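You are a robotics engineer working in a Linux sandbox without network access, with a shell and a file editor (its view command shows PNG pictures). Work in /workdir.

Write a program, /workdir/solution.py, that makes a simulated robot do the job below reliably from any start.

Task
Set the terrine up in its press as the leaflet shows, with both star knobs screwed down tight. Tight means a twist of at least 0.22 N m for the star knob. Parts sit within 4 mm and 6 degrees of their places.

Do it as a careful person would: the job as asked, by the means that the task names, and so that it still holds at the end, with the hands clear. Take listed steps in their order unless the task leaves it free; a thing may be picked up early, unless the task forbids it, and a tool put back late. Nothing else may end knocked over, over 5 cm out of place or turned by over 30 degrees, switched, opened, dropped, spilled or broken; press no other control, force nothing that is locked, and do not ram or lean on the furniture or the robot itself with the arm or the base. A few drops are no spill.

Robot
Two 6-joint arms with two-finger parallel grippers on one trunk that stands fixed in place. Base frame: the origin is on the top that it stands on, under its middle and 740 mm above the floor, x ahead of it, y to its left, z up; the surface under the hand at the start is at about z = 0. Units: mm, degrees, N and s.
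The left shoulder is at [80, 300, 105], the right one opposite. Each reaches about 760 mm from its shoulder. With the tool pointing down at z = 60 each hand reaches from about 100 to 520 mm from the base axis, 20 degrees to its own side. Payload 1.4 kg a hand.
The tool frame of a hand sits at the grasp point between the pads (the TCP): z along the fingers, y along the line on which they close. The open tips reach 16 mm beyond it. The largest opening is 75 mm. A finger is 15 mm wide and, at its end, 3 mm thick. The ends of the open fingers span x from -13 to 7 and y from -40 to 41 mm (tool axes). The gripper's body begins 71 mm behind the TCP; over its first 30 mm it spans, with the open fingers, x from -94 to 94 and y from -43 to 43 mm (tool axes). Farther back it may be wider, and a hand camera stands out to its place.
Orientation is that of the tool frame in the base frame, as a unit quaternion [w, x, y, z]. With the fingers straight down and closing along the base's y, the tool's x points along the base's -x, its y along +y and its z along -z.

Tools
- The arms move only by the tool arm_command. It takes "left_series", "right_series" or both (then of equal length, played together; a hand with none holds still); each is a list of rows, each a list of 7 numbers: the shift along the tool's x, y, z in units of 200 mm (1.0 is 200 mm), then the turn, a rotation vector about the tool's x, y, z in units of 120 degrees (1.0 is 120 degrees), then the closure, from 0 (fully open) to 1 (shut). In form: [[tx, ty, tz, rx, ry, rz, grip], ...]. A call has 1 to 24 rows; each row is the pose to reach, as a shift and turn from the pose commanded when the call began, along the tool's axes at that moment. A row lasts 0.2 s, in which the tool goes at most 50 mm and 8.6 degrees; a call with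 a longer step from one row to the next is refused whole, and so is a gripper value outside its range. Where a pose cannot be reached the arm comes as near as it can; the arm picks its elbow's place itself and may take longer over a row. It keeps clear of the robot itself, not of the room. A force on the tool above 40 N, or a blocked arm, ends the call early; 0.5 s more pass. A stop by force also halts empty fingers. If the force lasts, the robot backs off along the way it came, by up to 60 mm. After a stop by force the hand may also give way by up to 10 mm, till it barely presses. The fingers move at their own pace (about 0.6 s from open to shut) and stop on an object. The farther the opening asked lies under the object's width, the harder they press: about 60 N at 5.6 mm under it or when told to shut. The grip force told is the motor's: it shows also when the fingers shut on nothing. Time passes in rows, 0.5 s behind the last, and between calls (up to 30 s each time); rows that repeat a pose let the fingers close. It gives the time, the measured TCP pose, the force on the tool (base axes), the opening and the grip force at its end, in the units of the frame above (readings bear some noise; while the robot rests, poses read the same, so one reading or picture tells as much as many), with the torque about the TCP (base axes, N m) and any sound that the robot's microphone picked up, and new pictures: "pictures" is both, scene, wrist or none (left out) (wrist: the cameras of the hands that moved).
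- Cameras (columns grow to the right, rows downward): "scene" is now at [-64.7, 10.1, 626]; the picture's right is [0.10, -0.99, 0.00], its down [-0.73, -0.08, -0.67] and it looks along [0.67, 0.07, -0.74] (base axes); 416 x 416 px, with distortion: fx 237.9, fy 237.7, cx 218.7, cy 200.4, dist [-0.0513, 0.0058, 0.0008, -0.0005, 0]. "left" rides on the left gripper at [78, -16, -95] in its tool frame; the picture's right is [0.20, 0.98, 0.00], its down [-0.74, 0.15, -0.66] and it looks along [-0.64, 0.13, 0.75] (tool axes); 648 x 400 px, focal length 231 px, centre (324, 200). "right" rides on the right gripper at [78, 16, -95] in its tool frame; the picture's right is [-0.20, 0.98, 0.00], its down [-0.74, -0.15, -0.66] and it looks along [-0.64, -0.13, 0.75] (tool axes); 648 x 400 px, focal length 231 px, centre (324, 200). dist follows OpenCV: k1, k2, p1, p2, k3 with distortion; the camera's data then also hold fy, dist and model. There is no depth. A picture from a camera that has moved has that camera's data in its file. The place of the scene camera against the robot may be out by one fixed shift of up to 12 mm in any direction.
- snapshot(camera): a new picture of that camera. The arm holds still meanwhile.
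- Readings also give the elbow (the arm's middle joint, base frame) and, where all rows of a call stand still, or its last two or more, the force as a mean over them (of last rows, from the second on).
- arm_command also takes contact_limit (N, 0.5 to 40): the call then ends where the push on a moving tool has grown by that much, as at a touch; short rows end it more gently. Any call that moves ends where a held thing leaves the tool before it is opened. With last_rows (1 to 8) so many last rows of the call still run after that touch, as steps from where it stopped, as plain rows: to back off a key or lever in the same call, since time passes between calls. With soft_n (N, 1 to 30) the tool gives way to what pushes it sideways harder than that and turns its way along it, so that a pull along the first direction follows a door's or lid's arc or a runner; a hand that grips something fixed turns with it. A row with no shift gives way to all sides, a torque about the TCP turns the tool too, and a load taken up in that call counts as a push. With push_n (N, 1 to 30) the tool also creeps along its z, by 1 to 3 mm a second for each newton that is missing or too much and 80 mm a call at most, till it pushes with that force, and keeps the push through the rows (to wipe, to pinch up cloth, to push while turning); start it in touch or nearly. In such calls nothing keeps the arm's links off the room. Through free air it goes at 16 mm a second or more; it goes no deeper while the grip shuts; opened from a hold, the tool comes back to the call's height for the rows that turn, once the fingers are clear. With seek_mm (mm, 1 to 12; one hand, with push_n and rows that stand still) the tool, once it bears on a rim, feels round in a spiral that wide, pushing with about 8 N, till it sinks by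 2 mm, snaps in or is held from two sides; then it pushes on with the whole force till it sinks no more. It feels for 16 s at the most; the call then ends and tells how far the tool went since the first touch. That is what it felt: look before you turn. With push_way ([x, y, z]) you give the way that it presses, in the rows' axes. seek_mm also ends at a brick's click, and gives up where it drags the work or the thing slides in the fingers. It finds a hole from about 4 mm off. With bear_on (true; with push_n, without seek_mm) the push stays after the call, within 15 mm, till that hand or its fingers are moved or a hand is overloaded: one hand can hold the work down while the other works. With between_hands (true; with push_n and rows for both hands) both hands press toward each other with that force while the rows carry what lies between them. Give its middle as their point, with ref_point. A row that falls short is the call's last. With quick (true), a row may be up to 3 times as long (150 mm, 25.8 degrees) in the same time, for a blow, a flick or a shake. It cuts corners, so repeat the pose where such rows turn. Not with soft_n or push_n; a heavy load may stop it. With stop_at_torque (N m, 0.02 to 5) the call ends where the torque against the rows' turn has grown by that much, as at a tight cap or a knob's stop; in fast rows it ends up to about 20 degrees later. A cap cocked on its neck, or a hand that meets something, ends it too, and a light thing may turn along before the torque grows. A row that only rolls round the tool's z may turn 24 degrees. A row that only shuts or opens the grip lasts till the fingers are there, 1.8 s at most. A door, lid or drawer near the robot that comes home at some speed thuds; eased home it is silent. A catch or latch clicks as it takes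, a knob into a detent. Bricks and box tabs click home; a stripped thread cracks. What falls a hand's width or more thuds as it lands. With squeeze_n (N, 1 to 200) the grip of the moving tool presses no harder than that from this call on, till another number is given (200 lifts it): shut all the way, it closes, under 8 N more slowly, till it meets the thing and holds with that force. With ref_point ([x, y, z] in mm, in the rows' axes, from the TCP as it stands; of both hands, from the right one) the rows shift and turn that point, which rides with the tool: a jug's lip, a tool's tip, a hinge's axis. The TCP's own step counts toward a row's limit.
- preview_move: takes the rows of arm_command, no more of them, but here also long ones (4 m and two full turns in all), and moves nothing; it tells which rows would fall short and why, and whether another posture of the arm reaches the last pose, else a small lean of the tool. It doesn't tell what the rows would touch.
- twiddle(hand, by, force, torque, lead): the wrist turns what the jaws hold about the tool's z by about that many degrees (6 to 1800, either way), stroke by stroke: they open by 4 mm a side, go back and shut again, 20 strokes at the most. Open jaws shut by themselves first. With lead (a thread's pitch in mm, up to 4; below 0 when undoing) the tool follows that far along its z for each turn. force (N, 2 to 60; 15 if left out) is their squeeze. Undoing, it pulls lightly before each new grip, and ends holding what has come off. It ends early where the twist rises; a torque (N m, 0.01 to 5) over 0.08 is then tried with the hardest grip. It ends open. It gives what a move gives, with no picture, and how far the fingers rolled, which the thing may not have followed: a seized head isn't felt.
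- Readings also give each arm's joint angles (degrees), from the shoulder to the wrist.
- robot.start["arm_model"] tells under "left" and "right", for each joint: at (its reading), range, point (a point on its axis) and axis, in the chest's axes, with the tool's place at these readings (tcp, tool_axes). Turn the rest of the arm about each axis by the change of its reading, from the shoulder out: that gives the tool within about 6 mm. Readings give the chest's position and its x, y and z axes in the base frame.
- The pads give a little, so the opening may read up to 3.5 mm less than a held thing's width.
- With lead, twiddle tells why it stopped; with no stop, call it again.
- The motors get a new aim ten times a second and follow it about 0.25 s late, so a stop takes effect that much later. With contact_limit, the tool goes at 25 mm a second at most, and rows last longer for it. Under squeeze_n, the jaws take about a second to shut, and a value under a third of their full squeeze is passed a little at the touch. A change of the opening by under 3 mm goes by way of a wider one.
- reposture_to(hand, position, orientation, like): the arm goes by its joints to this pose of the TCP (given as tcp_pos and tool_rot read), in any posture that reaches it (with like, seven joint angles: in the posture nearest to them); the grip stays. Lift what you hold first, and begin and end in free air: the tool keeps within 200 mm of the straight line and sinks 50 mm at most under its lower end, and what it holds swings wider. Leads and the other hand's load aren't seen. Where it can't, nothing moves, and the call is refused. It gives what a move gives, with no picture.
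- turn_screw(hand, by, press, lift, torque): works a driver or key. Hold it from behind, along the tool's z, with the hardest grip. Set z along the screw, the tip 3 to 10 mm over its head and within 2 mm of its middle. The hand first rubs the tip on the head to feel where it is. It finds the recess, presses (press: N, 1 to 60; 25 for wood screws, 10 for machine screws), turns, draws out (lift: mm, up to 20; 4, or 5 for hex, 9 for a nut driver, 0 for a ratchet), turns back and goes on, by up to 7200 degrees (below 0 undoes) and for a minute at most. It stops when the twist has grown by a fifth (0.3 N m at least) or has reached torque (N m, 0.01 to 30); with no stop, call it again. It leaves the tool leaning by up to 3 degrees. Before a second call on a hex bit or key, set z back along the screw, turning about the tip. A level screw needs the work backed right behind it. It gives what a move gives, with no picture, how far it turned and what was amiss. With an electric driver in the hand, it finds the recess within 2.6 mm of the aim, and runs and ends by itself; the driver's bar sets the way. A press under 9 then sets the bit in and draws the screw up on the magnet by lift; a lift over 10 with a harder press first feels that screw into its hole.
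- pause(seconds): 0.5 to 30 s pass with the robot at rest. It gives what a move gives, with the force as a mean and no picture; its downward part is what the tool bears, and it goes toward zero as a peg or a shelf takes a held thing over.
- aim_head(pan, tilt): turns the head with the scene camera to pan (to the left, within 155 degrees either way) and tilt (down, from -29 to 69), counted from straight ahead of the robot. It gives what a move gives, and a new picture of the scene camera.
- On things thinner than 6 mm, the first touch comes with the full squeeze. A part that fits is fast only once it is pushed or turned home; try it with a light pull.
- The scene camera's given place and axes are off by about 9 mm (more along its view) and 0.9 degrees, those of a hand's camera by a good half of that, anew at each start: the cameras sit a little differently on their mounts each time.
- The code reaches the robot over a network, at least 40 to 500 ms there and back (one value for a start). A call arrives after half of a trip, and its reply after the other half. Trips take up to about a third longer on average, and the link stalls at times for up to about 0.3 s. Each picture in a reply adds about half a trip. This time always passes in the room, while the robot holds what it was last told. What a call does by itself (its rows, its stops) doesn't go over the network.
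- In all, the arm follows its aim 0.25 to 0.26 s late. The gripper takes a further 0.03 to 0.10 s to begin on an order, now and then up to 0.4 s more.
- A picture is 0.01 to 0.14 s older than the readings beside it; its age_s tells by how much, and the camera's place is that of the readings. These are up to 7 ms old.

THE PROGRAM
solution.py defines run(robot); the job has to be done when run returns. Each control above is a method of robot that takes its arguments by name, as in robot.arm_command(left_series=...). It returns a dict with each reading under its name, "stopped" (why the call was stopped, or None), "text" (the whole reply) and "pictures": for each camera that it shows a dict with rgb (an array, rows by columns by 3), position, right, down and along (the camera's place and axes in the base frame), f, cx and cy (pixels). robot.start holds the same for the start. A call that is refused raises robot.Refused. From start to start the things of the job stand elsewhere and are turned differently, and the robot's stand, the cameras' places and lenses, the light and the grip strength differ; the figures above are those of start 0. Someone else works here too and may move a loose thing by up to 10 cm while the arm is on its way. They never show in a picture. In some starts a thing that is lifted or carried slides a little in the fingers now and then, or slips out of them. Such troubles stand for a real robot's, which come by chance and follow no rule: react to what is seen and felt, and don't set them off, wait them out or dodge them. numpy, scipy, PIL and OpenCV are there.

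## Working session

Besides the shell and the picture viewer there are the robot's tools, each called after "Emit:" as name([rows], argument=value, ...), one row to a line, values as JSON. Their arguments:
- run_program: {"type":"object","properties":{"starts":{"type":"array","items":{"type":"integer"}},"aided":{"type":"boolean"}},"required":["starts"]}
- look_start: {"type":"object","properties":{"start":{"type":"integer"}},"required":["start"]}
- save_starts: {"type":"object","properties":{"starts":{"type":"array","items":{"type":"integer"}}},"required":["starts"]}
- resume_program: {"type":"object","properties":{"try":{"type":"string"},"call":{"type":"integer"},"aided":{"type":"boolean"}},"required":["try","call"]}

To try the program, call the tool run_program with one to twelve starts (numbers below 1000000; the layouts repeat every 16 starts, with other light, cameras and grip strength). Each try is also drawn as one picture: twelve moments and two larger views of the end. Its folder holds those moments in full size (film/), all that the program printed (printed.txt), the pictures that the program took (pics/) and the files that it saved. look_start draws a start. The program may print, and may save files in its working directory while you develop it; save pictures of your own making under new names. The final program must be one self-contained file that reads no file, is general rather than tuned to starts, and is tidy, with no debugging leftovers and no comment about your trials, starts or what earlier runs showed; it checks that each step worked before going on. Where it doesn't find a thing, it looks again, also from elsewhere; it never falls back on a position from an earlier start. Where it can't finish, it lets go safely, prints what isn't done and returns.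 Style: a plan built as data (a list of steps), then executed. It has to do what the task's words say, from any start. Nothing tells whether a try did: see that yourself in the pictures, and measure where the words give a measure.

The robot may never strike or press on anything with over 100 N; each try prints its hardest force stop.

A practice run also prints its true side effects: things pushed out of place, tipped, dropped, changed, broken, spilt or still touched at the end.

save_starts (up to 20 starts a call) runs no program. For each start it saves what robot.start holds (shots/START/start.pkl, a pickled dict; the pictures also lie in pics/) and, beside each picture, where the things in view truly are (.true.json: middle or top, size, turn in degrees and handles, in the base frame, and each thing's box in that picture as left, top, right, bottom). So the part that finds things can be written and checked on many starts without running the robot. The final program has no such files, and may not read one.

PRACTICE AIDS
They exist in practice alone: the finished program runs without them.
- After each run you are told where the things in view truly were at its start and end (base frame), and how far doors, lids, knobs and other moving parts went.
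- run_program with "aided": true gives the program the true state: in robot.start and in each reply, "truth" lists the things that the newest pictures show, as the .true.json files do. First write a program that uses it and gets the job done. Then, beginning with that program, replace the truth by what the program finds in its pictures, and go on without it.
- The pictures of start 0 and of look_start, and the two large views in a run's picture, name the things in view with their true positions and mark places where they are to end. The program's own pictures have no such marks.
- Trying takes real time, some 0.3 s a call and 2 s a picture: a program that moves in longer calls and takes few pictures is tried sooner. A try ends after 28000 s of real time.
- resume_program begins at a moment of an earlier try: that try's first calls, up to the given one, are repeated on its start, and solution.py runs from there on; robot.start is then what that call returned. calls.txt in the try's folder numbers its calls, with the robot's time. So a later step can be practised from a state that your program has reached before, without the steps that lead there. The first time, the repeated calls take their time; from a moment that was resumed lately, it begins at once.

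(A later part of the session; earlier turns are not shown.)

Emit:
run_program(starts=[123,126,129,108,125,112,113,114,115,116,117,121], aided=true)

```text
start 123: the program ran to its end; ended at 500 s after 224 calls; force stops 0; side effects: tp knob1 is still touched; picture: runs/029_start123/film.png
truly, at the start (base frame, mm): terrine press middle [322.0, -58.0, 67.0], turned -90.0 degrees; drip tray middle [326.0, 310.0, 10.0], turned -73.0 degrees; terrine mould middle [557.0, 285.0, 30.0], turned -93.0 degrees; pressing plate middle [442.0, -367.0, 18.0], turned -78.0 degrees; bridge bar middle [162.0, 43.0, 6.0], turned 92.0 degrees; pusher block middle [339.0, -258.0, 20.0], turned -24.0 degrees; pusher block middle [459.0, -76.0, 20.0], turned 101.0 degrees; star knob middle [465.0, -134.0, 12.0], turned 119.0 degrees; star knob middle [357.0, -359.0, 12.0], turned -98.0 degrees; salmon cone middle [413.0, -518.0, 49.0], turned 90.0 degrees; tart shell middle [307.0, -487.0, 12.0], turned 124.0 degrees; avocado cone middle [477.0, -518.0, 49.0], turned 90.0 degrees; tart shell middle [227.0, -487.0, 12.0], turned 90.0 degrees; cone stand middle [445.0, -550.0, 15.0], turned -90.0 degrees; pastry tray middle [267.0, -527.0, 6.0], turned -90.0 degrees; salmon cone middle [413.0, -582.0, 49.0], turned 90.0 degrees
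truly, at the end (base frame, mm): terrine press middle [322.0, -58.0, 67.0], turned -90.0 degrees; drip tray middle [322.0, -59.0, 21.0], turned -90.0 degrees; terrine mould middle [322.0, -60.0, 45.0], turned -90.0 degrees; pressing plate middle [321.0, -61.0, 78.0], turned 90.0 degrees; bridge bar middle [322.0, -59.0, 116.0], turned 90.0 degrees; pusher block middle [320.0, -14.0, 90.0], turned 22.0 degrees; pusher block middle [320.0, -108.0, 90.0], turned 86.0 degrees; star knob middle [465.0, -134.0, 12.0], turned 119.0 degrees; star knob middle [321.0, 60.0, 141.0], turned -46.0 degrees; terrine press leaflet middle [626.0, -68.0, 133.0], turned -89.0 degrees

start 126: the program ran to its end; ended at 480 s after 216 calls; force stops 0; side effects: tp knob1 is still touched; picture: runs/029_start126/film.png
truly, at the start (base frame, mm): terrine press middle [313.0, 103.0, 67.0], turned -3.0 degrees; drip tray middle [235.0, 288.0, 10.0], turned 43.0 degrees; terrine mould middle [491.0, 343.0, 30.0], turned 61.0 degrees; pressing plate middle [375.0, -86.0, 18.0], turned -6.0 degrees; bridge bar middle [167.0, -191.0, 6.0], turned -92.0 degrees; pusher block middle [394.0, -177.0, 20.0], turned -48.0 degrees; pusher block middle [225.0, -134.0, 20.0], turned 114.0 degrees; star knob middle [237.0, -235.0, 12.0], turned 145.0 degrees; star knob middle [437.0, -301.0, 12.0], turned 97.0 degrees; salmon cone middle [413.0, -468.0, 49.0], turned 90.0 degrees; avocado cone middle [477.0, -468.0, 49.0], turned 90.0 degrees; tart shell middle [307.0, -437.0, 12.0], turned 124.0 degrees; cone stand middle [445.0, -500.0, 15.0], turned -90.0 degrees; salmon cone middle [413.0, -532.0, 49.0], turned 90.0 degrees; pastry tray middle [267.0, -477.0, 6.0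], turned -90.0 degrees; avocado cone middle [477.0, -532.0, 49.0], turned 90.0 degrees
truly, at the end (base frame, mm): terrine press middle [313.0, 103.0, 67.0], turned -3.0 degrees; drip tray middle [314.0, 102.0, 21.0], turned -3.0 degrees; terrine mould middle [314.0, 102.0, 45.0], turned -4.0 degrees; pressing plate middle [312.0, 102.0, 78.0], turned -4.0 degrees; bridge bar middle [313.0, 103.0, 116.0], turned -4.0 degrees; pusher block middle [359.0, 98.0, 90.0], turned -54.0 degrees; pusher block middle [263.0, 105.0, 90.0], turned 126.0 degrees; star knob middle [237.0, -235.0, 12.0], turned 145.0 degrees; star knob middle [196.0, 110.0, 141.0], turned 122.0 degrees; terrine press leaflet middle [629.0, 10.0, 133.0], turned -89.0 degrees

start 129: the program ran to its end; ended at 725 s after 269 calls; force stops 0; side effects: tp knob1 is still touched; picture: runs/029_start129/film.png
truly, at the start (base frame, mm): terrine press middle [459.0, -220.0, 67.0], turned -70.0 degrees; drip tray middle [173.0, -28.0, 10.0], turned -48.0 degrees; terrine mould middle [559.0, 82.0, 30.0], turned 171.0 degrees; pressing plate middle [571.0, -526.0, 18.0], turned -172.0 degrees; bridge bar middle [315.0, -229.0, 6.0], turned -86.0 degrees; pusher block middle [205.0, -267.0, 20.0], turned -112.0 degrees; pusher block middle [390.0, -556.0, 20.0], turned 131.0 degrees; star knob middle [368.0, -435.0, 12.0], turned 162.0 degrees; star knob middle [285.0, -566.0, 12.0], turned -60.0 degrees; tart shell middle [277.0, -687.0, 12.0], turned 90.0 degrees; pump spout middle [405.0, 452.0, 36.0], turned -90.0 degrees; pastry tray middle [317.0, -727.0, 6.0], turned -90.0 degrees; tart shell middle [277.0, -767.0, 12.0], turned 107.0 degrees; tart shell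 middle [357.0, -687.0, 12.0], turned 124.0 degrees; drying block middle [405.0, 530.0, 10.0], turned -90.0 degrees; salmon cone middle [463.0, -718.0, 49.0], turned 90.0 degrees
truly, at the end (base frame, mm): terrine press middle [459.0, -220.0, 67.0], turned -70.0 degrees; drip tray middle [458.0, -219.0, 21.0], turned -70.0 degrees; terrine mould middle [460.0, -220.0, 45.0], turned 110.0 degrees; pressing plate middle [458.0, -220.0, 78.0], turned 110.0 degrees; bridge bar middle [460.0, -220.0, 116.0], turned 110.0 degrees; pusher block middle [474.0, -264.0, 90.0], turned 12.0 degrees; pusher block middle [441.0, -174.0, 90.0], turned 180.0 degrees; star knob middle [368.0, -435.0, 12.0], turned 162.0 degrees; star knob middle [418.0, -109.0, 141.0], turned 1.0 degrees; terrine press leaflet middle [674.0, -240.0, 133.0], turned -90.0 degrees

start 108: the program ran to its end; ended at 547 s after 226 calls; force stops 0; side effects: tp knob0 is still touched; picture: runs/029_start108/film.png
truly, at the start (base frame, mm): terrine press middle [404.0, 83.0, 67.0], turned -92.0 degrees; drip tray middle [228.0, 351.0, 10.0], turned 132.0 degrees; terrine mould middle [531.0, 273.0, 30.0], turned 93.0 degrees; pressing plate middle [492.0, -226.0, 18.0], turned 95.0 degrees; bridge bar middle [294.0, 86.0, 6.0], turned -87.0 degrees; pusher block middle [427.0, -137.0, 20.0], turned 171.0 degrees; pusher block middle [231.0, -92.0, 20.0], turned -70.0 degrees; star knob middle [157.0, 109.0, 12.0], turned 148.0 degrees; star knob middle [201.0, -200.0, 12.0], turned -172.0 degrees; tart shell middle [357.0, -387.0, 12.0], turned 124.0 degrees; salmon cone middle [463.0, -418.0, 49.0], turned 90.0 degrees; tart shell middle [277.0, -387.0, 12.0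], turned 90.0 degrees; pastry tray middle [317.0, -427.0, 6.0], turned -90.0 degrees; salmon cone middle [463.0, -482.0, 49.0], turned 90.0 degrees; tart shell middle [357.0, -467.0, 12.0], turned 141.0 degrees; cone stand middle [495.0, -450.0, 15.0], turned -90.0 degrees
truly, at the end (base frame, mm): terrine press middle [404.0, 83.0, 67.0], turned -92.0 degrees; drip tray middle [404.0, 81.0, 21.0], turned 88.0 degrees; terrine mould middle [404.0, 82.0, 45.0], turned -92.0 degrees; pressing plate middle [404.0, 82.0, 78.0], turned -92.0 degrees; bridge bar middle [405.0, 84.0, 116.0], turned 88.0 degrees; pusher block middle [402.0, 35.0, 90.0], turned -175.0 degrees; pusher block middle [406.0, 132.0, 90.0], turned -43.0 degrees; star knob middle [400.0, -35.0, 141.0], turned 43.0 degrees; star knob middle [201.0, -200.0, 12.0], turned -172.0 degrees; terrine press leaflet middle [683.0, 24.0, 133.0], turned -91.0 degrees; tart shell middle [357.0, -387.0, 12.0], turned 124.0 degrees; salmon cone middle [463.0, -418.0, 49.0], turned 90.0 degrees; avocado cone middle [527.0, -418.0, 49.0], turned 90.0 degrees; pastry tray middle [317.0, -427.0, 6.0], turned -90.0 degrees; cone stand middle [495.0, -450.0, 15.0], turned -90.0 degrees

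start 125: the program ran to its end; ended at 543 s after 209 calls; force stops 0; side effects: tp knob1 is still touched; picture: runs/029_start125/film.png
truly, at the start (base frame, mm): terrine press middle [383.0, -185.0, 67.0], turned -99.0 degrees; drip tray middle [210.0, 97.0, 10.0], turned 139.0 degrees; terrine mould middle [563.0, 175.0, 30.0], turned -87.0 degrees; pressing plate middle [468.0, -436.0, 18.0], turned 173.0 degrees; bridge bar middle [254.0, -149.0, 6.0], turned -88.0 degrees; pusher block middle [502.0, -331.0, 20.0], turned -109.0 degrees; pusher block middle [491.0, -165.0, 20.0], turned 14.0 degrees; star knob middle [157.0, -109.0, 12.0], turned -172.0 degrees; star knob middle [278.0, -438.0, 12.0], turned 72.0 degrees; pump spout middle [405.0, 552.0, 36.0], turned -90.0 degrees; terrine press leaflet middle [680.0, -147.0, 133.0], turned -91.0 degrees; tart shell middle [357.0, -587.0, 12.0], turned 124.0 degrees; tart shell middle [277.0, -587.0, 12.0], turned 90.0 degrees; salmon cone middle [463.0, -618.0, 49.0], turned 90.0 degrees; drying block middle [405.0, 630.0, 10.0], turned -90.0 degrees; avocado cone middle [527.0, -618.0, 49.0], turned 90.0 degrees
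truly, at the end (base frame, mm): terrine press middle [384.0, -186.0, 68.0], turned -98.0 degrees; drip tray middle [382.0, -185.0, 22.0], turned 82.0 degrees; terrine mould middle [384.0, -184.0, 46.0], turned -98.0 degrees; pressing plate middle [468.0, -436.0, 18.0], turned 173.0 degrees; bridge bar middle [267.0, -175.0, 6.0], turned -90.0 degrees; pusher block middle [502.0, -331.0, 20.0], turned -109.0 degrees; pusher block middle [491.0, -165.0, 20.0], turned 14.0 degrees; star knob middle [157.0, -109.0, 12.0], turned -172.0 degrees; star knob middle [368.0, -303.0, 142.0], turned -153.0 degrees; terrine press leaflet middle [680.0, -147.0, 133.0], turned -91.0 degrees; pastry tray middle [317.0, -627.0, 6.0], turned -90.0 degrees; tart shell middle [277.0, -667.0, 12.0], turned 107.0 degrees

start 112: the program ran to its end; ended at 628 s after 246 calls; force stops 0; side effects: tp knob0 is still touched; picture: runs/029_start112/film.png
truly, at the start (base frame, mm): terrine press middle [380.0, 17.0, 67.0], turned -2.0 degrees; drip tray middle [287.0, 258.0, 10.0], turned 164.0 degrees; terrine mould middle [557.0, 241.0, 30.0], turned -169.0 degrees; pressing plate middle [565.0, -399.0, 18.0], turned 59.0 degrees; bridge bar middle [553.0, -83.0, 6.0], turned -92.0 degrees; pusher block middle [465.0, -233.0, 20.0], turned -140.0 degrees; pusher block middle [399.0, -230.0, 20.0], turned 143.0 degrees; star knob middle [405.0, -93.0, 12.0], turned -155.0 degrees; star knob middle [290.0, -199.0, 12.0], turned -136.0 degrees; tart shell middle [357.0, -487.0, 12.0], turned 124.0 degrees; salmon cone middle [463.0, -518.0, 49.0], turned 90.0 degrees; tart shell middle [277.0, -487.0, 12.0], turned 90.0 degrees; avocado cone middle [527.0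, -518.0, 49.0], turned 90.0 degrees; pastry tray middle [317.0, -527.0, 6.0], turned -90.0 degrees; cone stand middle [495.0, -550.0, 15.0], turned -90.0 degrees; tart shell middle [357.0, -567.0, 12.0], turned 141.0 degrees
truly, at the end (base frame, mm): terrine press middle [380.0, 17.0, 67.0], turned -2.0 degrees; drip tray middle [380.0, 17.0, 21.0], turned 178.0 degrees; terrine mould middle [379.0, 16.0, 45.0], turned 178.0 degrees; pressing plate middle [565.0, -399.0, 18.0], turned 59.0 degrees; bridge bar middle [237.0, -90.0, 6.0], turned 150.0 degrees; pusher block middle [465.0, -233.0, 20.0], turned -140.0 degrees; pusher block middle [399.0, -230.0, 20.0], turned 143.0 degrees; star knob middle [261.0, 20.0, 152.0], turned -83.0 degrees; star knob middle [290.0, -199.0, 12.0], turned -136.0 degrees; terrine press leaflet middle [679.0, -50.0, 133.0], turned -90.0 degrees

start 113: the program ran to its end; ended at 557 s after 205 calls; force stops 0; side effects: tp knob1 is still touched; picture: runs/029_start113/film.png
truly, at the start (base frame, mm): terrine press middle [459.0, -220.0, 67.0], turned -70.0 degrees; drip tray middle [173.0, -28.0, 10.0], turned -48.0 degrees; terrine mould middle [559.0, 82.0, 30.0], turned 171.0 degrees; pressing plate middle [571.0, -526.0, 18.0], turned -172.0 degrees; bridge bar middle [315.0, -229.0, 6.0], turned -86.0 degrees; pusher block middle [205.0, -267.0, 20.0], turned -112.0 degrees; pusher block middle [390.0, -556.0, 20.0], turned 131.0 degrees; star knob middle [368.0, -435.0, 12.0], turned 162.0 degrees; star knob middle [285.0, -566.0, 12.0], turned -60.0 degrees; tart shell middle [277.0, -687.0, 12.0], turned 90.0 degrees; pump spout middle [405.0, 452.0, 36.0], turned -90.0 degrees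; pastry tray middle [317.0, -727.0, 6.0], turned -90.0 degrees; tart shell middle [277.0, -767.0, 12.0], turned 107.0 degrees; tart shell middle [357.0, -687.0, 12.0], turned 124.0 degrees; drying block middle [405.0, 530.0, 10.0], turned -90.0 degrees; salmon cone middle [463.0, -718.0, 49.0], turned 90.0 degrees
truly, at the end (base frame, mm): terrine press middle [459.0, -220.0, 67.0], turned -70.0 degrees; drip tray middle [460.0, -219.0, 21.0], turned -70.0 degrees; terrine mould middle [459.0, -218.0, 45.0], turned -70.0 degrees; pressing plate middle [571.0, -526.0, 18.0], turned -172.0 degrees; bridge bar middle [328.0, -239.0, 6.0], turned -75.0 degrees; pusher block middle [205.0, -267.0, 20.0], turned -112.0 degrees; pusher block middle [390.0, -556.0, 20.0], turned 131.0 degrees; star knob middle [368.0, -435.0, 12.0], turned 162.0 degrees; star knob middle [419.0, -109.0, 141.0], turned 92.0 degrees; terrine press leaflet middle [674.0, -240.0, 133.0], turned -90.0 degrees

start 114: the program ran to its end; ended at 616 s after 248 calls; force stops 0; side effects: tp knob1 is still touched; picture: runs/029_start114/film.png
truly, at the start (base frame, mm): terrine press middle [365.0, 39.0, 67.0], turned -95.0 degrees; drip tray middle [256.0, 421.0, 10.0], turned 109.0 degrees; terrine mould middle [410.0, 237.0, 30.0], turned -3.0 degrees; pressing plate middle [551.0, -223.0, 18.0], turned 6.0 degrees; bridge bar middle [172.0, 99.0, 6.0], turned 59.0 degrees; pusher block middle [451.0, -135.0, 20.0], turned 77.0 degrees; pusher block middle [314.0, -217.0, 20.0], turned -86.0 degrees; star knob middle [499.0, 23.0, 12.0], turned -34.0 degrees; star knob middle [273.0, -160.0, 12.0], turned -144.0 degrees; tart shell middle [357.0, -387.0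, 12.0], turned 124.0 degrees; salmon cone middle [463.0, -418.0, 49.0], turned 90.0 degrees; tart shell middle [277.0, -387.0, 12.0], turned 90.0 degrees; pastry tray middle [317.0, -427.0, 6.0], turned -90.0 degrees; salmon cone middle [463.0, -482.0, 49.0], turned 90.0 degrees; tart shell middle [357.0, -467.0, 12.0], turned 141.0 degrees; cone stand middle [495.0, -450.0, 15.0], turned -90.0 degrees
truly, at the end (base frame, mm): terrine press middle [365.0, 39.0, 67.0], turned -95.0 degrees; drip tray middle [364.0, 38.0, 21.0], turned -95.0 degrees; terrine mould middle [365.0, 37.0, 45.0], turned -95.0 degrees; pressing plate middle [551.0, -223.0, 18.0], turned 6.0 degrees; bridge bar middle [236.0, 26.0, 6.0], turned 89.0 degrees; pusher block middle [451.0, -135.0, 20.0], turned 77.0 degrees; pusher block middle [314.0, -217.0, 20.0], turned -86.0 degrees; star knob middle [499.0, 23.0, 12.0], turned -34.0 degrees; star knob middle [355.0, -79.0, 142.0], turned -41.0 degrees; tart shell middle [357.0, -387.0, 12.0], turned 124.0 degrees; tart shell middle [277.0, -387.0, 12.0], turned 90.0 degrees; terrine press leaflet middle [660.0, 111.0, 133.0], turned -88.0 degrees; pastry tray middle [317.0, -427.0, 6.0], turned -90.0 degrees; cone stand middle [495.0, -450.0, 15.0], turned -90.0 degrees

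start 115: the program ran to its end; ended at 683 s after 248 calls; force stops 0; side effects: tp knob0 is still touched; picture: runs/029_start115/film.png
truly, at the start (base frame, mm): terrine press middle [490.0, 87.0, 67.0], turned 92.0 degrees; drip tray middle [277.0, 238.0, 10.0], turned 16.0 degrees; terrine mould middle [570.0, 393.0, 30.0], turned 38.0 degrees; pressing plate middle [534.0, -308.0, 18.0], turned -35.0 degrees; bridge bar middle [342.0, 8.0, 6.0], turned 88.0 degrees; pusher block middle [353.0, -265.0, 20.0], turned -168.0 degrees; pusher block middle [265.0, 5.0, 20.0], turned 16.0 degrees; star knob middle [218.0, -110.0, 12.0], turned 35.0 degrees; star knob middle [270.0, -205.0, 12.0], turned 23.0 degrees; tart shell middle [357.0, -387.0, 12.0], turned 124.0 degrees; salmon cone middle [463.0, -418.0, 49.0], turned 90.0 degrees; tart shell middle [277.0, -387.0, 12.0], turned 90.0 degrees; pastry tray middle [317.0, -427.0, 6.0], turned -90.0 degrees; salmon cone middle [463.0, -482.0, 49.0], turned 90.0 degrees; tart shell middle [357.0, -467.0, 12.0], turned 141.0 degrees; cone stand middle [495.0, -450.0, 15.0], turned -90.0 degrees
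truly, at the end (base frame, mm):

start 116: the program ran to its end; ended at 624 s after 251 calls; force stops 0; side effects: tp knob0 is still touched; picture: runs/029_start116/film.png
truly, at the start (base frame, mm): terrine press middle [393.0, -66.0, 67.0], turned -91.0 degrees; drip tray middle [380.0, 241.0, 10.0], turned 95.0 degrees; terrine mould middle [648.0, 221.0, 30.0], turned -77.0 degrees; pressing plate middle [562.0, -437.0, 18.0], turned 131.0 degrees; bridge bar middle [186.0, -124.0, 6.0], turned 49.0 degrees; pusher block middle [345.0, -372.0, 20.0], turned -35.0 degrees; pusher block middle [251.0, -301.0, 20.0], turned 34.0 degrees; star knob middle [375.0, -271.0, 12.0], turned -27.0 degrees; star knob middle [468.0, -321.0, 12.0], turned -49.0 degrees; tart shell middle [357.0, -537.0, 12.0], turned 124.0 degrees; salmon cone middle [463.0, -568.0, 49.0], turned 90.0 degrees; tart shell middle [277.0, -537.0, 12.0], turned 90.0 degrees; avocado cone middle [527.0, -568.0, 49.0], turned 90.0 degrees; pastry tray middle [317.0, -577.0, 6.0], turned -90.0 degrees; pump spout middle [405.0, 602.0, 36.0], turned -90.0 degrees; cone stand middle [495.0, -600.0, 15.0], turned -90.0 degrees
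truly, at the end (base frame, mm): terrine press middle [393.0, -66.0, 67.0], turned -91.0 degrees; drip tray middle [391.0, -67.0, 21.0], turned 89.0 degrees; terrine mould middle [392.0, -68.0, 45.0], turned -91.0 degrees; pressing plate middle [562.0, -437.0, 18.0], turned 131.0 degrees; bridge bar middle [262.0, -57.0, 6.0], turned 90.0 degrees; pusher block middle [345.0, -372.0, 20.0], turned -35.0 degrees; pusher block middle [251.0, -301.0, 20.0], turned 34.0 degrees; star knob middle [390.0, -185.0, 152.0], turned 45.0 degrees; star knob middle [468.0, -321.0, 12.0], turned -49.0 degrees; terrine press leaflet middle [679.0, -100.0, 133.0], turned -90.0 degrees; pastry tray middle [317.0, -577.0, 6.0], turned -90.0 degrees

start 117: the program ran to its end; ended at 561 s after 200 calls; force stops 0; side effects: tp knob1 is still touched; picture: runs/029_start117/film.png
truly, at the start (base frame, mm): terrine press middle [297.0, -34.0, 67.0], turned -171.0 degrees; drip tray middle [472.0, 339.0, 10.0], turned -90.0 degrees; terrine mould middle [600.0, 422.0, 30.0], turned 68.0 degrees; pressing plate middle [599.0, -249.0, 18.0], turned -55.0 degrees; bridge bar middle [211.0, 220.0, 6.0], turned 84.0 degrees; pusher block middle [408.0, 97.0, 20.0], turned -130.0 degrees; pusher block middle [456.0, 81.0, 20.0], turned -79.0 degrees; star knob middle [507.0, 157.0, 12.0], turned 29.0 degrees; star knob middle [351.0, -176.0, 12.0], turned -3.0 degrees; salmon cone middle [463.0, -368.0, 49.0], turned 90.0 degrees; tart shell middle [357.0, -337.0, 12.0], turned 124.0 degrees; avocado cone middle [527.0, -368.0, 49.0], turned 90.0 degrees; salmon cone middle [463.0, -432.0, 49.0], turned 90.0 degrees; pastry tray middle [317.0, -377.0, 6.0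], turned -90.0 degrees; tart shell middle [277.0, -337.0, 12.0], turned 90.0 degrees; tart shell middle [357.0, -417.0, 12.0], turned 141.0 degrees
truly, at the end (base frame, mm): terrine press middle [297.0, -34.0, 67.0], turned -171.0 degrees; drip tray middle [298.0, -34.0, 21.0], turned 9.0 degrees; terrine mould middle [297.0, -33.0, 45.0], turned 9.0 degrees; pressing plate middle [599.0, -249.0, 18.0], turned -55.0 degrees; bridge bar middle [239.0, 93.0, 6.0], turned -165.0 degrees; pusher block middle [400.0, 147.0, 20.0], turned -137.0 degrees; pusher block middle [456.0, 81.0, 20.0], turned -79.0 degrees; star knob middle [507.0, 157.0, 12.0], turned 29.0 degrees; star knob middle [181.0, -52.0, 141.0], turned 90.0 degrees; tart shell middle [277.0, -337.0, 12.0], turned 90.0 degrees; tart shell middle [357.0, -337.0, 12.0], turned 124.0 degrees; pastry tray middle [317.0, -377.0, 6.0], turned -90.0 degrees; tart shell middle [277.0, -417.0, 12.0], turned 107.0 degrees; tart shell middle [357.0, -417.0, 12.0], turned 141.0 degrees; salmon cone middle [463.0, -368.0, 49.0], turned 90.0 degrees

start 121: the program ran to its end; ended at 593 s after 208 calls; force stops 0; side effects: tp knob1 is still touched; picture: runs/029_start121/film.png
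truly, at the start (base frame, mm): terrine press middle [313.0, 117.0, 67.0], turned -88.0 degrees; drip tray middle [232.0, 411.0, 10.0], turned -1.0 degrees; terrine mould middle [421.0, 465.0, 30.0], turned 97.0 degrees; pressing plate middle [398.0, -177.0, 18.0], turned -91.0 degrees; bridge bar middle [127.0, 98.0, 6.0], turned -67.0 degrees; pusher block middle [336.0, -85.0, 20.0], turned 135.0 degrees; pusher block middle [153.0, -232.0, 20.0], turned 118.0 degrees; star knob middle [74.0, -89.0, 12.0], turned 32.0 degrees; star knob middle [258.0, -140.0, 12.0], turned 58.0 degrees; avocado cone middle [427.0, -368.0, 49.0], turned 90.0 degrees; salmon cone middle [363.0, -368.0, 49.0], turned 90.0 degrees; cone stand middle [395.0, -400.0, 15.0], turned -90.0 degrees; avocado cone middle [427.0, -432.0, 49.0], turned 90.0 degrees; salmon cone middle [363.0, -432.0, 49.0], turned 90.0 degrees; tart shell middle [257.0, -337.0, 12.0], turned 124.0 degrees; tart shell middle [257.0, -417.0, 12.0], turned 141.0 degrees
truly, at the end (base frame, mm): terrine press middle [307.0, 117.0, 67.0], turned -85.0 degrees; drip tray middle [308.0, 116.0, 21.0], turned -85.0 degrees; terrine mould middle [308.0, 115.0, 45.0], turned -85.0 degrees; pressing plate middle [398.0, -177.0, 18.0], turned -91.0 degrees; bridge bar middle [208.0, 28.0, 6.0], turned -90.0 degrees; pusher block middle [336.0, -85.0, 20.0], turned 135.0 degrees; pusher block middle [153.0, -232.0, 20.0], turned 118.0 degrees; star knob middle [296.0, 234.0, 141.0], turned 83.0 degrees; star knob middle [294.0, 230.0, 166.0], turned 159.0 degrees; terrine press leaflet middle [575.0, -35.0, 133.0], turned -82.0 degrees; tart shell middle [177.0, -417.0, 12.0], turned 107.0 degrees; tart shell middle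 [177.0, -337.0, 12.0], turned 90.0 degrees
```

```bash
cd /workdir; for r in 123 126 129 108; do echo == $r; grep -E "bites|ASIDE|PRINT|EXIT" runs/029_start$r/say.txt | tail -24 | cut -c1-150; done
```

```text
== 123
[93] PRINT To place the plate: the plate is not where it was thought to be.
[220]       mv insert.bites.glide [-1.   0.2  3.2  0.   0.2 -0.2] F [3.2, 3.0, 1.0] w 40.8
[222]       mv insert.bites.wiggle [-0.7  0.3  1.9  0.3  0.6 -0.1] F [-4.1, -3.0, 0.6] w 40.8
[223]       mv insert.insert.bites [ -1.8   2.4  -2.4  -0.4   0.4 -90.4] F [-1.1, -5.5, -1.8] w 40.8
[224]       mv insert.bites.glide [ -1.6   2.7  -1.9  -0.4   0.3 -90.4] F [-1.2, -5.8, -6.2] w 40.8
[224] EXIT enough
[224] PRINT real 901 cpu 120
== 126
[198]       mv insert.bites.glide [-0.2  0.2  2.8 -0.1 -0.2  0.1] F [1.2, 4.6, 4.0] w 40.7
[200]       mv insert.bites.wiggle [-1.1  0.1  1.5 -0.  -0.1  0.1] F [-0.7, -2.6, 2.4] w 40.7
[201]       mv insert.insert.bites [ -0.6   2.4   1.4   0.6   0.3 -89.8] F [0.3, -4.2, 1.7] w 40.7
[202]       mv insert.bites.glide [  1.   -0.8   5.7   0.   -0.1 -90.3] F [-1.6, -4.3, -4.2] w 40.7
[203]       mv insert.bites.glide [ -1.3  -0.2   9.5  -0.1  -0.2 -90. ] F [-1.2, -5.3, -2.5] w 40.7
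[204]    ASIDE [-1.6 -0.5  0.   0.   0.   0. ]
[212]       mv insert.bites.glide [-1.2 -0.2  3.3  0.7 -0.2  0.2] F [1.4, 3.7, 3.1] w 40.7
[214]       mv insert.bites.wiggle [-3.  -0.4  2.3  0.4 -0.1  0.2] F [-0.9, -3.7, 2.2] w 40.7
[215]       mv insert.insert.bites [  1.7   1.7  -2.3   1.   -0.4 -89.6] F [-0.3, -2.3, 0.5] w 41.0
[216]       mv insert.bites.glide [  1.9   2.1  -1.6   0.8  -0.5 -90. ] F [-0.1, -3.7, -3.6] w 40.7
[216] EXIT enough
[216] PRINT real 876 cpu 110
== 129
[60] PRINT To place the mould: the left arm stopped: stopped in row 10 (left hand): the held thing left the tool; the commanded pose is now the measur
[127] PRINT To place the plate: the right arm stopped: stopped in row 8 (right hand): the held thing left the tool; the commanded pose is now the meas
[255]       mv insert.bites.glide [ 0.7 -0.8  1.9 -0.3 -0.3  0. ] F [3.6, 1.3, 2.6] w 40.8
[257]       mv insert.bites.wiggle [-0.4 -2.   1.  -0.1  0.1  0. ] F [-4.3, -2.6, -1.5] w 40.8
[258]       mv insert.insert.bites [ -2.4  -3.2   1.3  -0.6  -0.1 -89.9] F [-3.9, -3.4, -0.7] w 40.8
[259]       mv insert.bites.glide [  1.4  -0.9   7.4  -0.1  -0.5 -90.2] F [-1.4, -0.5, -0.9] w 40.8
[260]       mv insert.bites.glide [ -1.   -1.6   9.5  -0.3  -0.3 -89.6] F [-2.1, -0.6, -2.4] w 40.8
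[261]    ASIDE [-0.2  1.4  0.   0.   0.   0. ]
[264]       mv insert.bites.glide [-0.7  0.9  1.7  0.2  0.1 -0. ] F [3.3, 2.4, 2.1] w 40.8
[266]       mv insert.bites.wiggle [-3.2  2.3 -3.2 -0.   0.3  0.3] F [-3.6, -0.5, -2.9] w 40.8
[267]       mv insert.insert.bites [  1.8   1.7  -3.3  -0.   -0.5 -90.1] F [-1.7, -4.1, -1.2] w 40.8
[268]       mv insert.bites.glide [  1.3   1.8  -2.4  -0.3  -0.5 -90.5] F [-0.3, -2.7, -4.4] w 40.8
[269]       mv insert.bites.glide [  1.5   1.7  -2.   -0.3  -0.6 -90.4] F [-1.1, -2.6, -9.1] w 40.8
[269] EXIT enough
[269] PRINT real 1210 cpu 161
== 108
[84] PRINT To place the plate: the plate is not where it was thought to be.
[222]       mv insert.bites.glide [ 0.4 -0.1  3.  -0.2 -0.1  0. ] F [0.7, -0.2, 0.2] w 40.8
[224]       mv insert.bites.wiggle [ 0.9  0.2 -0.1 -0.  -0.1  0.3] F [2.8, 2.3, 2.0] w 40.8
[225]       mv insert.insert.bites [  0.5  -1.4  -1.3  -0.4   0.1 -89.5] F [-2.8, -4.0, 0.3] w 40.8
[226]       mv insert.bites.glide [ -0.3  -1.8  -0.8  -0.1   0.5 -90.4] F [-2.5, -3.2, -3.8] w 40.8
[226] EXIT enough
[226] PRINT real 969 cpu 131
```

```bash
cd /workdir; for r in 125 112 113 114 115 116 117 121; do echo == $r; grep -E "STRESS|TRUE|BITE|UNDONE|PRINT|EXIT|REPLY" runs/029_start$r/say.txt | sed 's/np.float64//g; s/array//g' | cut -c1-200; done
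```

```text
== 125
[111] STRESS drop [-15.   61.6  59.7] tilt 31.8
[121] TRUE before [(([-9., 86.,  6.]), 0, -178)] True [-15.1  82.3   0.4]
[164] TRUE after [(([-13., 126.,   7.]), 0, -164)] [(([ 8.,  5., 21.]), 0, 0)] True [-18.7 121.9   0.8]
[174] STRESS got the bar
[207] BITE low -2.8 [(0.9), (1.1), (1.9)] tried [-0.6 -0.6  1.9 -0.2 -0.1 -0. ]
[209] UNDONE rise 0.8
[209] EXIT enough
[209] PRINT real 923 cpu 138
== 112
[96] STRESS drop [ -9.8 -62.4  48. ] tilt 22.9
[106] TRUE before [(([-18., -68.,  13.]), 36, 178)] True [ 4.2 28.6 11.8]
[151] TRUE after [(([-18., -96.,   6.]), 0, -175)] [(([-4., -1., 21.]), 0, 180)] True [-13.5 -94.8  -0.2]
[161] STRESS got the bar
[175] PRINT To fasten the knob: the knob lies otherwise than was thought.
[205] BITE low -2.4 [(0.8), (0.6), (0.8)] tried [0.4 0.1 2.5 0.  0.2 0.1]
[207] UNDONE rise 12.4
[217] BITE low -2.2 [(0.4), (0.9), (0.9)] tried [ 0.1 -0.5  2.8  0.1 -0.1  0.2]
[219] UNDONE rise 12.0
[231] BITE low -2.2 [(0.6), (0.7), (0.8)] tried [-0.2 -0.8  2.3 -0.2  0.2 -0. ]
[233] UNDONE rise 10.5
[244] BITE low -2.5 [(0.8), (1.0), (1.0)] tried [-0.1 -0.8  2.5 -0.3 -0.2  0.1]
[246] UNDONE rise 10.8
[246] EXIT enough
[246] PRINT real 1051 cpu 130
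== 113
[113] STRESS drop [  3.1 -61.1  64.5] tilt 29.23
[122] TRUE before [(([ -2., -80.,   6.]), 0, -3)] True [ -0.  -80.4   0.1]
[146] TRUE after [(([  -5., -129.,    6.]), 0, -12)] [(([-4.,  0., 21.]), 0, 0)] True [  -2.3 -128.5    0.3]
[156] STRESS got the bar
[189] BITE low -2.6 [(0.8), (1.4), (1.7)] tried [ 0.5  1.6  1.9  0.2  0.  -0.3]
[191] UNDONE rise 10.2
[203] BITE low -2.6 [(0.7), (1.3), (1.9)] tried [-0.4  1.2  2.2 -0.1  0.1  0.1]
[205] UNDONE rise 1.1
[205] EXIT enough
[205] PRINT real 949 cpu 128
== 114
[82] STRESS drop [-4.2 63.5 64.8] tilt 23.19
[91] TRUE before [(([-10.,  77.,  11.]), 25, 0)] True [-5.4 73.7  0. ]
[137] TRUE after [(([-12., 130.,   6.]), 0, 10)] [(([-5.,  6., 21.]), 0, -180)] True [ -8.4 127.1   0.3]
[147] STRESS got the bar
[196] BITE low -1.8 [(0.8), (1.2), (1.5)] tried [ 0.9 -0.4  2.3 -0.3 -0.3  0. ]
[198] UNDONE rise 12.4
[212] BITE low -1.8 [(0.6), (1.3), (2.1)] tried [ 0.9 -0.   2.8 -0.1 -0.   0.1]
[214] UNDONE rise 7.1
[229] BITE low -1.5 [(0.5), (1.0), (1.2)] tried [-0.  -0.8  2.4 -0.1 -0.3  0.1]
[231] UNDONE rise 10.7
[246] BITE low -1.6 [(0.5), (1.1), (2.2)] tried [ 0.5 -0.7  2.7 -0.1 -0.3 -0.3]
[248] UNDONE rise 0.9
[248] EXIT enough
[248] PRINT real 1084 cpu 133
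== 115
[79] STRESS drop [  2.8 -61.5  68.4] tilt 27.98
[88] TRUE before [(([  10., -110.,    6.]), 180, 174)] True [   3.3 -106.1    0.4]
[113] TRUE after [(([  10., -135.,    7.]), 180, 180)] [(([ 7., -5., 21.]), 0, -1)] True [   3.7 -131.8    0.7]
[125] STRESS got the bar
[160] BITE low -3.4 [(0.3), (1.4), (1.5)] tried [-0.   1.9  0.9  0.2  0.1  0.1]
[162] UNDONE rise 12.0
[173] BITE low -3.2 [(1.1), (1.2), (0.8)] tried [-0.3  0.8  3.4  0.3 -0.2  0.1]
[174]    REPLY: stopped in row 16 (left hand): the held thing left the tool; the commanded pose is now the measured one ['stopped in row 16 (left hand): the held thing left the tool; the commanded pos
[174] PRINT To fasten the knob: the left arm stopped: stopped in row 16 (left hand): the held thing left the tool; the commanded pose is now the measured one.
[204] BITE low -0.4 [(2.4), (7.4), (7.5)] tried [ 0.4 -0.1  0.8  0.  -0.1 -0.2]
[206] UNDONE rise 9.3
[221] BITE low -0.3 [(4.6), (6.3), (8.5)] tried [-0.2  0.7  1.  -0.3 -0.   0. ]
[223] UNDONE rise 11.1
[234] BITE low -0.4 [(4.0), (7.4), (8.4)] tried [-0.6  1.1  0.7  0.   0.  -0. ]
[236] UNDONE rise 12.4
[246] BITE low 0.0 [(3.9), (6.6), (9.4)] tried [-0.2  0.6  0.8 -0.3  0.   0. ]
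[248] UNDONE rise 11.2
[248] EXIT enough
[248] PRINT real 1149 cpu 130
== 116
[120] STRESS drop [-6.4 62.5 63.2] tilt 33.75
[130] TRUE before [(([-0., 79., 12.]), 30, 0)] True [-4.6 72.7  0.2]
[173] TRUE after [(([ -1., 137.,   7.]), 0, -5)] [(([ 3., 11., 21.]), 0, 0)] True [ -3.4 131.8   0.6]
[183] STRESS got the bar
[213] BITE low -1.7 [(0.8), (1.1), (1.2)] tried [ 0.9  0.2  1.2  0.2 -0.1 -0.3]
[215] UNDONE rise 10.4
[226] BITE low -1.7 [(0.8), (1.1), (1.2)] tried [ 0.5  0.1  2.5 -0.1 -0.1  0.1]
[228] UNDONE rise 10.3
[238] BITE low -1.9 [(0.5), (1.0), (1.2)] tried [-0.1 -0.2  2.1 -0.1 -0.  -0.2]
[240] UNDONE rise 11.0
[249] BITE low -1.8 [(0.6), (1.0), (1.5)] tried [ 0.4 -0.   2.2  0.1 -0.1 -0.3]
[251] UNDONE rise 10.7
[251] EXIT enough
[251] PRINT real 1017 cpu 119
== 117
[105] STRESS drop [ 5.3 67.3 68. ] tilt 26.48
[114] TRUE before [(([ 6., 86.,  6.]), 0, -179)] True [ 7.1 82.1  0.1]
[159] TRUE after [(([  6., 136.,   6.]), 0, -178)] [(([ 1.,  4., 21.]), 0, 1)] True [  6.6 132.3   0.1]
[169] STRESS got the bar
[198] BITE low -1.4 [(0.4), (0.5), (0.6)] tried [-0.1 -0.1  3.4  0.2 -0.   0.1]
[200] UNDONE rise 0.7
[200] EXIT enough
[200] PRINT real 902 cpu 117
== 121
[76] STRESS drop [ 28.  -63.   65.6] tilt 29.53
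[85] TRUE before [(([ 32., -84.,   6.]), 0, -1)] True [ 30.4 -82.4   0.2]
[127] TRUE after [(([  34., -123.,    6.]), 0, 12)] [(([ 3., -1., 21.]), 0, -1)] True [  32.8 -120.3    0.5]
[137] STRESS got the bar
[167] BITE low 2.6 [(3.6), (10.5), (11.5)] tried [ 0.2 -0.3  3.1  0.3 -0.   0. ]
[168]    REPLY: stopped in row 17 (left hand): the held thing left the tool; the commanded pose is now the measured one ['stopped in row 17 (left hand): the held thing left the tool; the commanded pos
[168] PRINT To fasten the knob: the left arm stopped: stopped in row 17 (left hand): the held thing left the tool; the commanded pose is now the measured one.
[206] BITE low 18.4 [(4.3), (8.4), (11.2)] tried [ 2.3  9.2 19.8  4.1 -1.2  0.1]
[208] UNDONE rise 1.2
[208] EXIT enough
[208] PRINT real 971 cpu 134
```

```bash
cd /workdir; awk -F'[][]' '$2>=174 && $2<=236' runs/029_start115/say.txt | grep -vE "ADOPT|CHOOSE" | sed 's/np.float64//g; s/array//g' | cut -c1-190 | tail -62
```

```text
[180]    obs head bar OK s0.94 l223 [-0.2  0.   0.1 -0.   0.  -0. ] at [360.9 180.1   6. ]
[180]    obs head knob OK s0.86 l67 [ 0.2 -0.4 -0.  -0.  -0.  -0.1] at [ 277.5 -203.6   11.8]
[180]    obs head knob OK s0.86 l86 [-0.2  0.3  0.   0.  -0.  -0.1] at [ 277.6 -203.8   11.8]
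[180]    obs head knob OK s0.85 l65 [ 0.1 -0.1 -0.   0.  -0.   0.1] at [ 277.5 -203.7   11.8]
[180]    obs head knob OK s0.84 l64 [ 0.  -0.2 -0.4 -0.2 -0.1 -0.1] at [485.2 214.5 141. ]
[180]    obs head knob OK s0.86 l63 [-0.1  0.1 -0.1 -0.  -0.1 -0.1] at [485.3 214.6 140.8]
[180]    obs head knob OK s0.90 l73 [-0.1  0.3 -0.  -0.3 -0.1 -0.1] at [485.6 214.7 140.8]
[184]    obs left knob OK s0.72 l274 [ 3.8 -2.4 -2.3 -1.6 -0.4 -1.7] wide s0.72 at [484.8 213.9 140.8]
[186]    obs left knob OK s0.77 l281 [ 1.2  1.1 -1.2  0.5  0.5 -0.2] wide s0.76 at [485.6 213.9 140. ]
[190]       mv take.withdraw.glide [ -3.9  -1.1  -2.3  -5.    0.6 -17.9] F [-3.9, 0.2, -11.8] w 40.7
[191]    obs left knob* OK s0.70 l231 [ 1.4  1.7  0.4  2.9 -0.4 -0.2] wide s0.73 wide s0.72 wide s0.73 at [486.4 214.5 139.8]
[193]    obs left press OK s0.41 l848 [-1.1  0.7  0.5 -0.1  0.9 -0.3] wide s0.73 [-11.9   2.2  -0.1   0.4   0.4  -0.7] alone s0.70 [-0.4  0.2 -0.2 -0.  -0.  -0.1] at [493.4 105.   66.8]
[193]    obs left knob* OK s0.51 l240 [0.2 0.7 0.2 2.6 0.2 0.1] wide s0.70 [-0.   2.6 -0.4  7.9  0.9  0.2] wide s0.70 [-0.   2.6 -0.4  8.2  0.8  0.2] at [486.6 210.4 153.9]
[194]       mv knob_only.settle.glide [ 0.4 -0.3  9.9 -0.2  0.1 -0.2] F [-5.8, 1.1, -2.5] w 41.1
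[195]    obs left press OK s0.71 l931 [-1.8 -0.   0.   0.1 -0.1  0. ] wide s0.70 alone s0.74 [-0.5  0.1 -0.2 -0.  -0.1  0.1] at [493.2 106.4  66.8]
[195]    obs left knob* OK s0.67 l250 [ 0.  -0.  -0.   0.   0.1  0. ] wide s0.68 wide s0.68 at [487.8 221.8 151.5]
[196]       mv knob_only.settle.glide [ 0.7  0.   5.1 -0.4  0.  -0.2] F [-0.9, -0.8, -1.7] w 41.1
[197]       mv knob_only.settle.glide [-0.6  0.5  8.2  0.5 -0.   0.2] F [2.3, -0.4, 0.8] w 41.1
[198]       mv knob_only.bites_logged.glide [ 0.4 -0.1  0.8  0.  -0.1 -0.2] F [5.1, -2.0, 2.6] w 41.1
[200]       mv knob_only.bites_logged.wiggle [-1.  -0.4 -0.6 -0.2 -0.1  0.2] F [-5.0, 0.3, 0.5] w 41.1
[201]       mv carry_out.knob_only.bites_logged [  0.4   1.1  -0.4   0.2  -0.1 -89.8] F [-4.1, 1.6, -0.1] w 41.1
[202]       mv knob_only.bites_logged.glide [ -0.2   1.8   2.1   0.4   0.4 -90.1] F [5.0, -1.3, 1.8] w 41.1
[203]       mv knob_only.bites_logged.glide [  0.3   0.8   7.    1.2   0.8 -90.1] F [5.0, -1.0, 1.9] w 41.1
[204]       mv knob_only.bites_logged.glide [ -0.4  -0.2   7.2   1.7   1.  -89.8] F [3.5, -0.4, 0.2] w 41.1
[204] BITE low -0.4 [(2.4), (7.4), (7.5)] tried [ 0.4 -0.1  0.8  0.  -0.1 -0.2]
[205]       mv stress.carry_out.knob_only [-0.5 -2.5 -0.1 -0.8 -0.1 -0.5] F [0.0, -0.1, 3.1] w 41.1
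[206]       mv carry_out.knob_only.glide [-1.  -2.6  9.2 -0.9 -0.2 -0.3] F [-5.0, 1.8, -2.2] w 41.1
[206] UNDONE rise 9.3
[207]       mv knob_only.settle.glide [ 1.8  3.7  9.4  0.4 -0.2 -0.1] F [-4.4, 1.0, -2.7] w 41.1
[208]       mv knob_only.settle.glide [-2.  -2.2  9.1 -0.5  0.3  0.1] F [2.8, -0.3, -0.4] w 41.1
[209]    obs left press OK s0.70 l941 [-1.2  0.8 -0.1  0.2  0.  -0. ] wide s0.70 alone s0.74 [-0.5  0.2 -0.2 -0.1  0.   0.1] at [493.6 107.1  66.8]
[209]    obs left knob* OK s0.67 l250 [ 0.  -0.1  0.   0.   0.   0. ] wide s0.67 wide s0.68 at [485.9 225.9 150.6]
[210]       mv knob_only.settle.glide [0.7 2.3 8.1 0.4 0.  0. ] F [2.1, -0.4, 2.4] w 41.1
[211]       mv knob_only.settle.glide [-1.1 -1.9  3.9 -0.9  0.1 -0.1] F [1.8, -0.9, -1.0] w 41.1
[212]       mv knob_only.settle.glide [ 0.5  0.4 12.1  0.6 -0.1 -0. ] F [-1.8, 0.9, -1.7] w 41.1
[213]       mv knob_only.settle.glide [-0.8  0.6  3.1 -0.4  0.1  0.2] F [-1.5, 0.4, 0.2] w 41.1
[214]       mv knob_only.settle.glide [ 0.9 -0.7  7.1 -0.3  0.2 -0.2] F [-3.1, 0.9, -3.1] w 41.1
[215]       mv knob_only.bites_logged.glide [-0.2  0.7  1.  -0.3 -0.   0. ] F [5.5, -1.4, 1.8] w 41.1
[217]       mv knob_only.bites_logged.wiggle [-1.3  0.3 -0.3 -0.2  0.   0. ] F [3.5, -1.8, 7.4] w 41.1
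[218]       mv carry_out.knob_only.bites_logged [  1.6   0.9  -0.3   0.2  -0.3 -89.7] F [-4.9, 1.4, -1.2] w 41.1
[219]       mv knob_only.bites_logged.glide [ -1.4   0.3   4.3   0.5   0.7 -90. ] F [5.7, -1.2, 2.8] w 41.1
[220]       mv knob_only.bites_logged.glide [  0.9   0.9   6.    1.6   0.8 -90. ] F [5.9, -0.8, 2.5] w 41.1
[221]       mv knob_only.bites_logged.glide [ -0.3   0.7   8.2   1.9   1.2 -90.2] F [3.9, 0.4, 0.5] w 41.1
[221] BITE low -0.3 [(4.6), (6.3), (8.5)] tried [-0.2  0.7  1.  -0.3 -0.   0. ]
[222]       mv stress.carry_out.knob_only [-1.7 -2.5 -0.4 -0.8 -0.  -0.1] F [-8.5, 1.7, -4.7] w 41.1
[223]       mv carry_out.knob_only.glide [-1.1 -1.6 10.6 -0.6 -0.2 -0.1] F [-5.5, 1.9, -4.2] w 41.1
[223] UNDONE rise 11.1
[224]       mv knob_only.settle.glide [ 0.5  0.7  5.5 -0.5  0.1 -0. ] F [-1.5, 0.0, -1.1] w 41.1
[225]       mv knob_only.settle.glide [-1.6 -0.1 12.9  0.   0.1  0.2] F [-1.8, 0.9, -2.8] w 41.1
[226]    obs left press OK s0.70 l899 [-0.3  0.1  0.2  0.2  0.  -0.1] wide s0.70 alone s0.73 [-0.5  0.2 -0.1 -0.   0.   0.1] at [493.6 107.3  66.8]
[226]    obs left knob* OK s0.67 l250 [-0.  -0.1  0.1 -0.  -0.  -0. ] wide s0.68 wide s0.68 at [488.2 226.5 154.2]
[227]       mv knob_only.settle.glide [ 0.2  0.4  8.1 -0.3  0.2  0. ] F [5.8, -0.5, 2.7] w 41.1
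[228]       mv knob_only.bites_logged.glide [-0.6  1.1  0.7  0.   0.  -0. ] F [5.5, -1.0, 3.1] w 41.1
[230]       mv knob_only.bites_logged.wiggle [-1.3  1.1 -0.3  0.1  0.   0. ] F [2.7, -0.4, 3.6] w 41.1
[231]       mv carry_out.knob_only.bites_logged [  1.    1.9  -0.4   0.4   0.1 -89.9] F [-6.0, -0.6, -0.6] w 41.1
[232]       mv knob_only.bites_logged.glide [  0.5   1.8   3.5   0.7   0.5 -90.1] F [4.9, -1.4, 1.7] w 41.1
[233]       mv knob_only.bites_logged.glide [ -0.8   0.8   7.    1.3   0.8 -89.8] F [7.1, -0.7, 2.1] w 41.1
[234]       mv knob_only.bites_logged.glide [  1.    0.8   7.9   1.8   1.1 -90.2] F [3.6, -0.8, 0.8] w 41.1
[234] BITE low -0.4 [(4.0), (7.4), (8.4)] tried [-0.6  1.1  0.7  0.   0.  -0. ]
[235]       mv stress.carry_out.knob_only [-0.6 -0.9  0.  -0.9 -0.  -0.2] F [-1.9, -0.2, 0.3] w 41.1
[236]       mv carry_out.knob_only.glide [-0.7  1.1 12.4  0.  -0.2 -0.1] F [-0.2, 0.2, -1.8] w 41.1
[236] UNDONE rise 12.4
```

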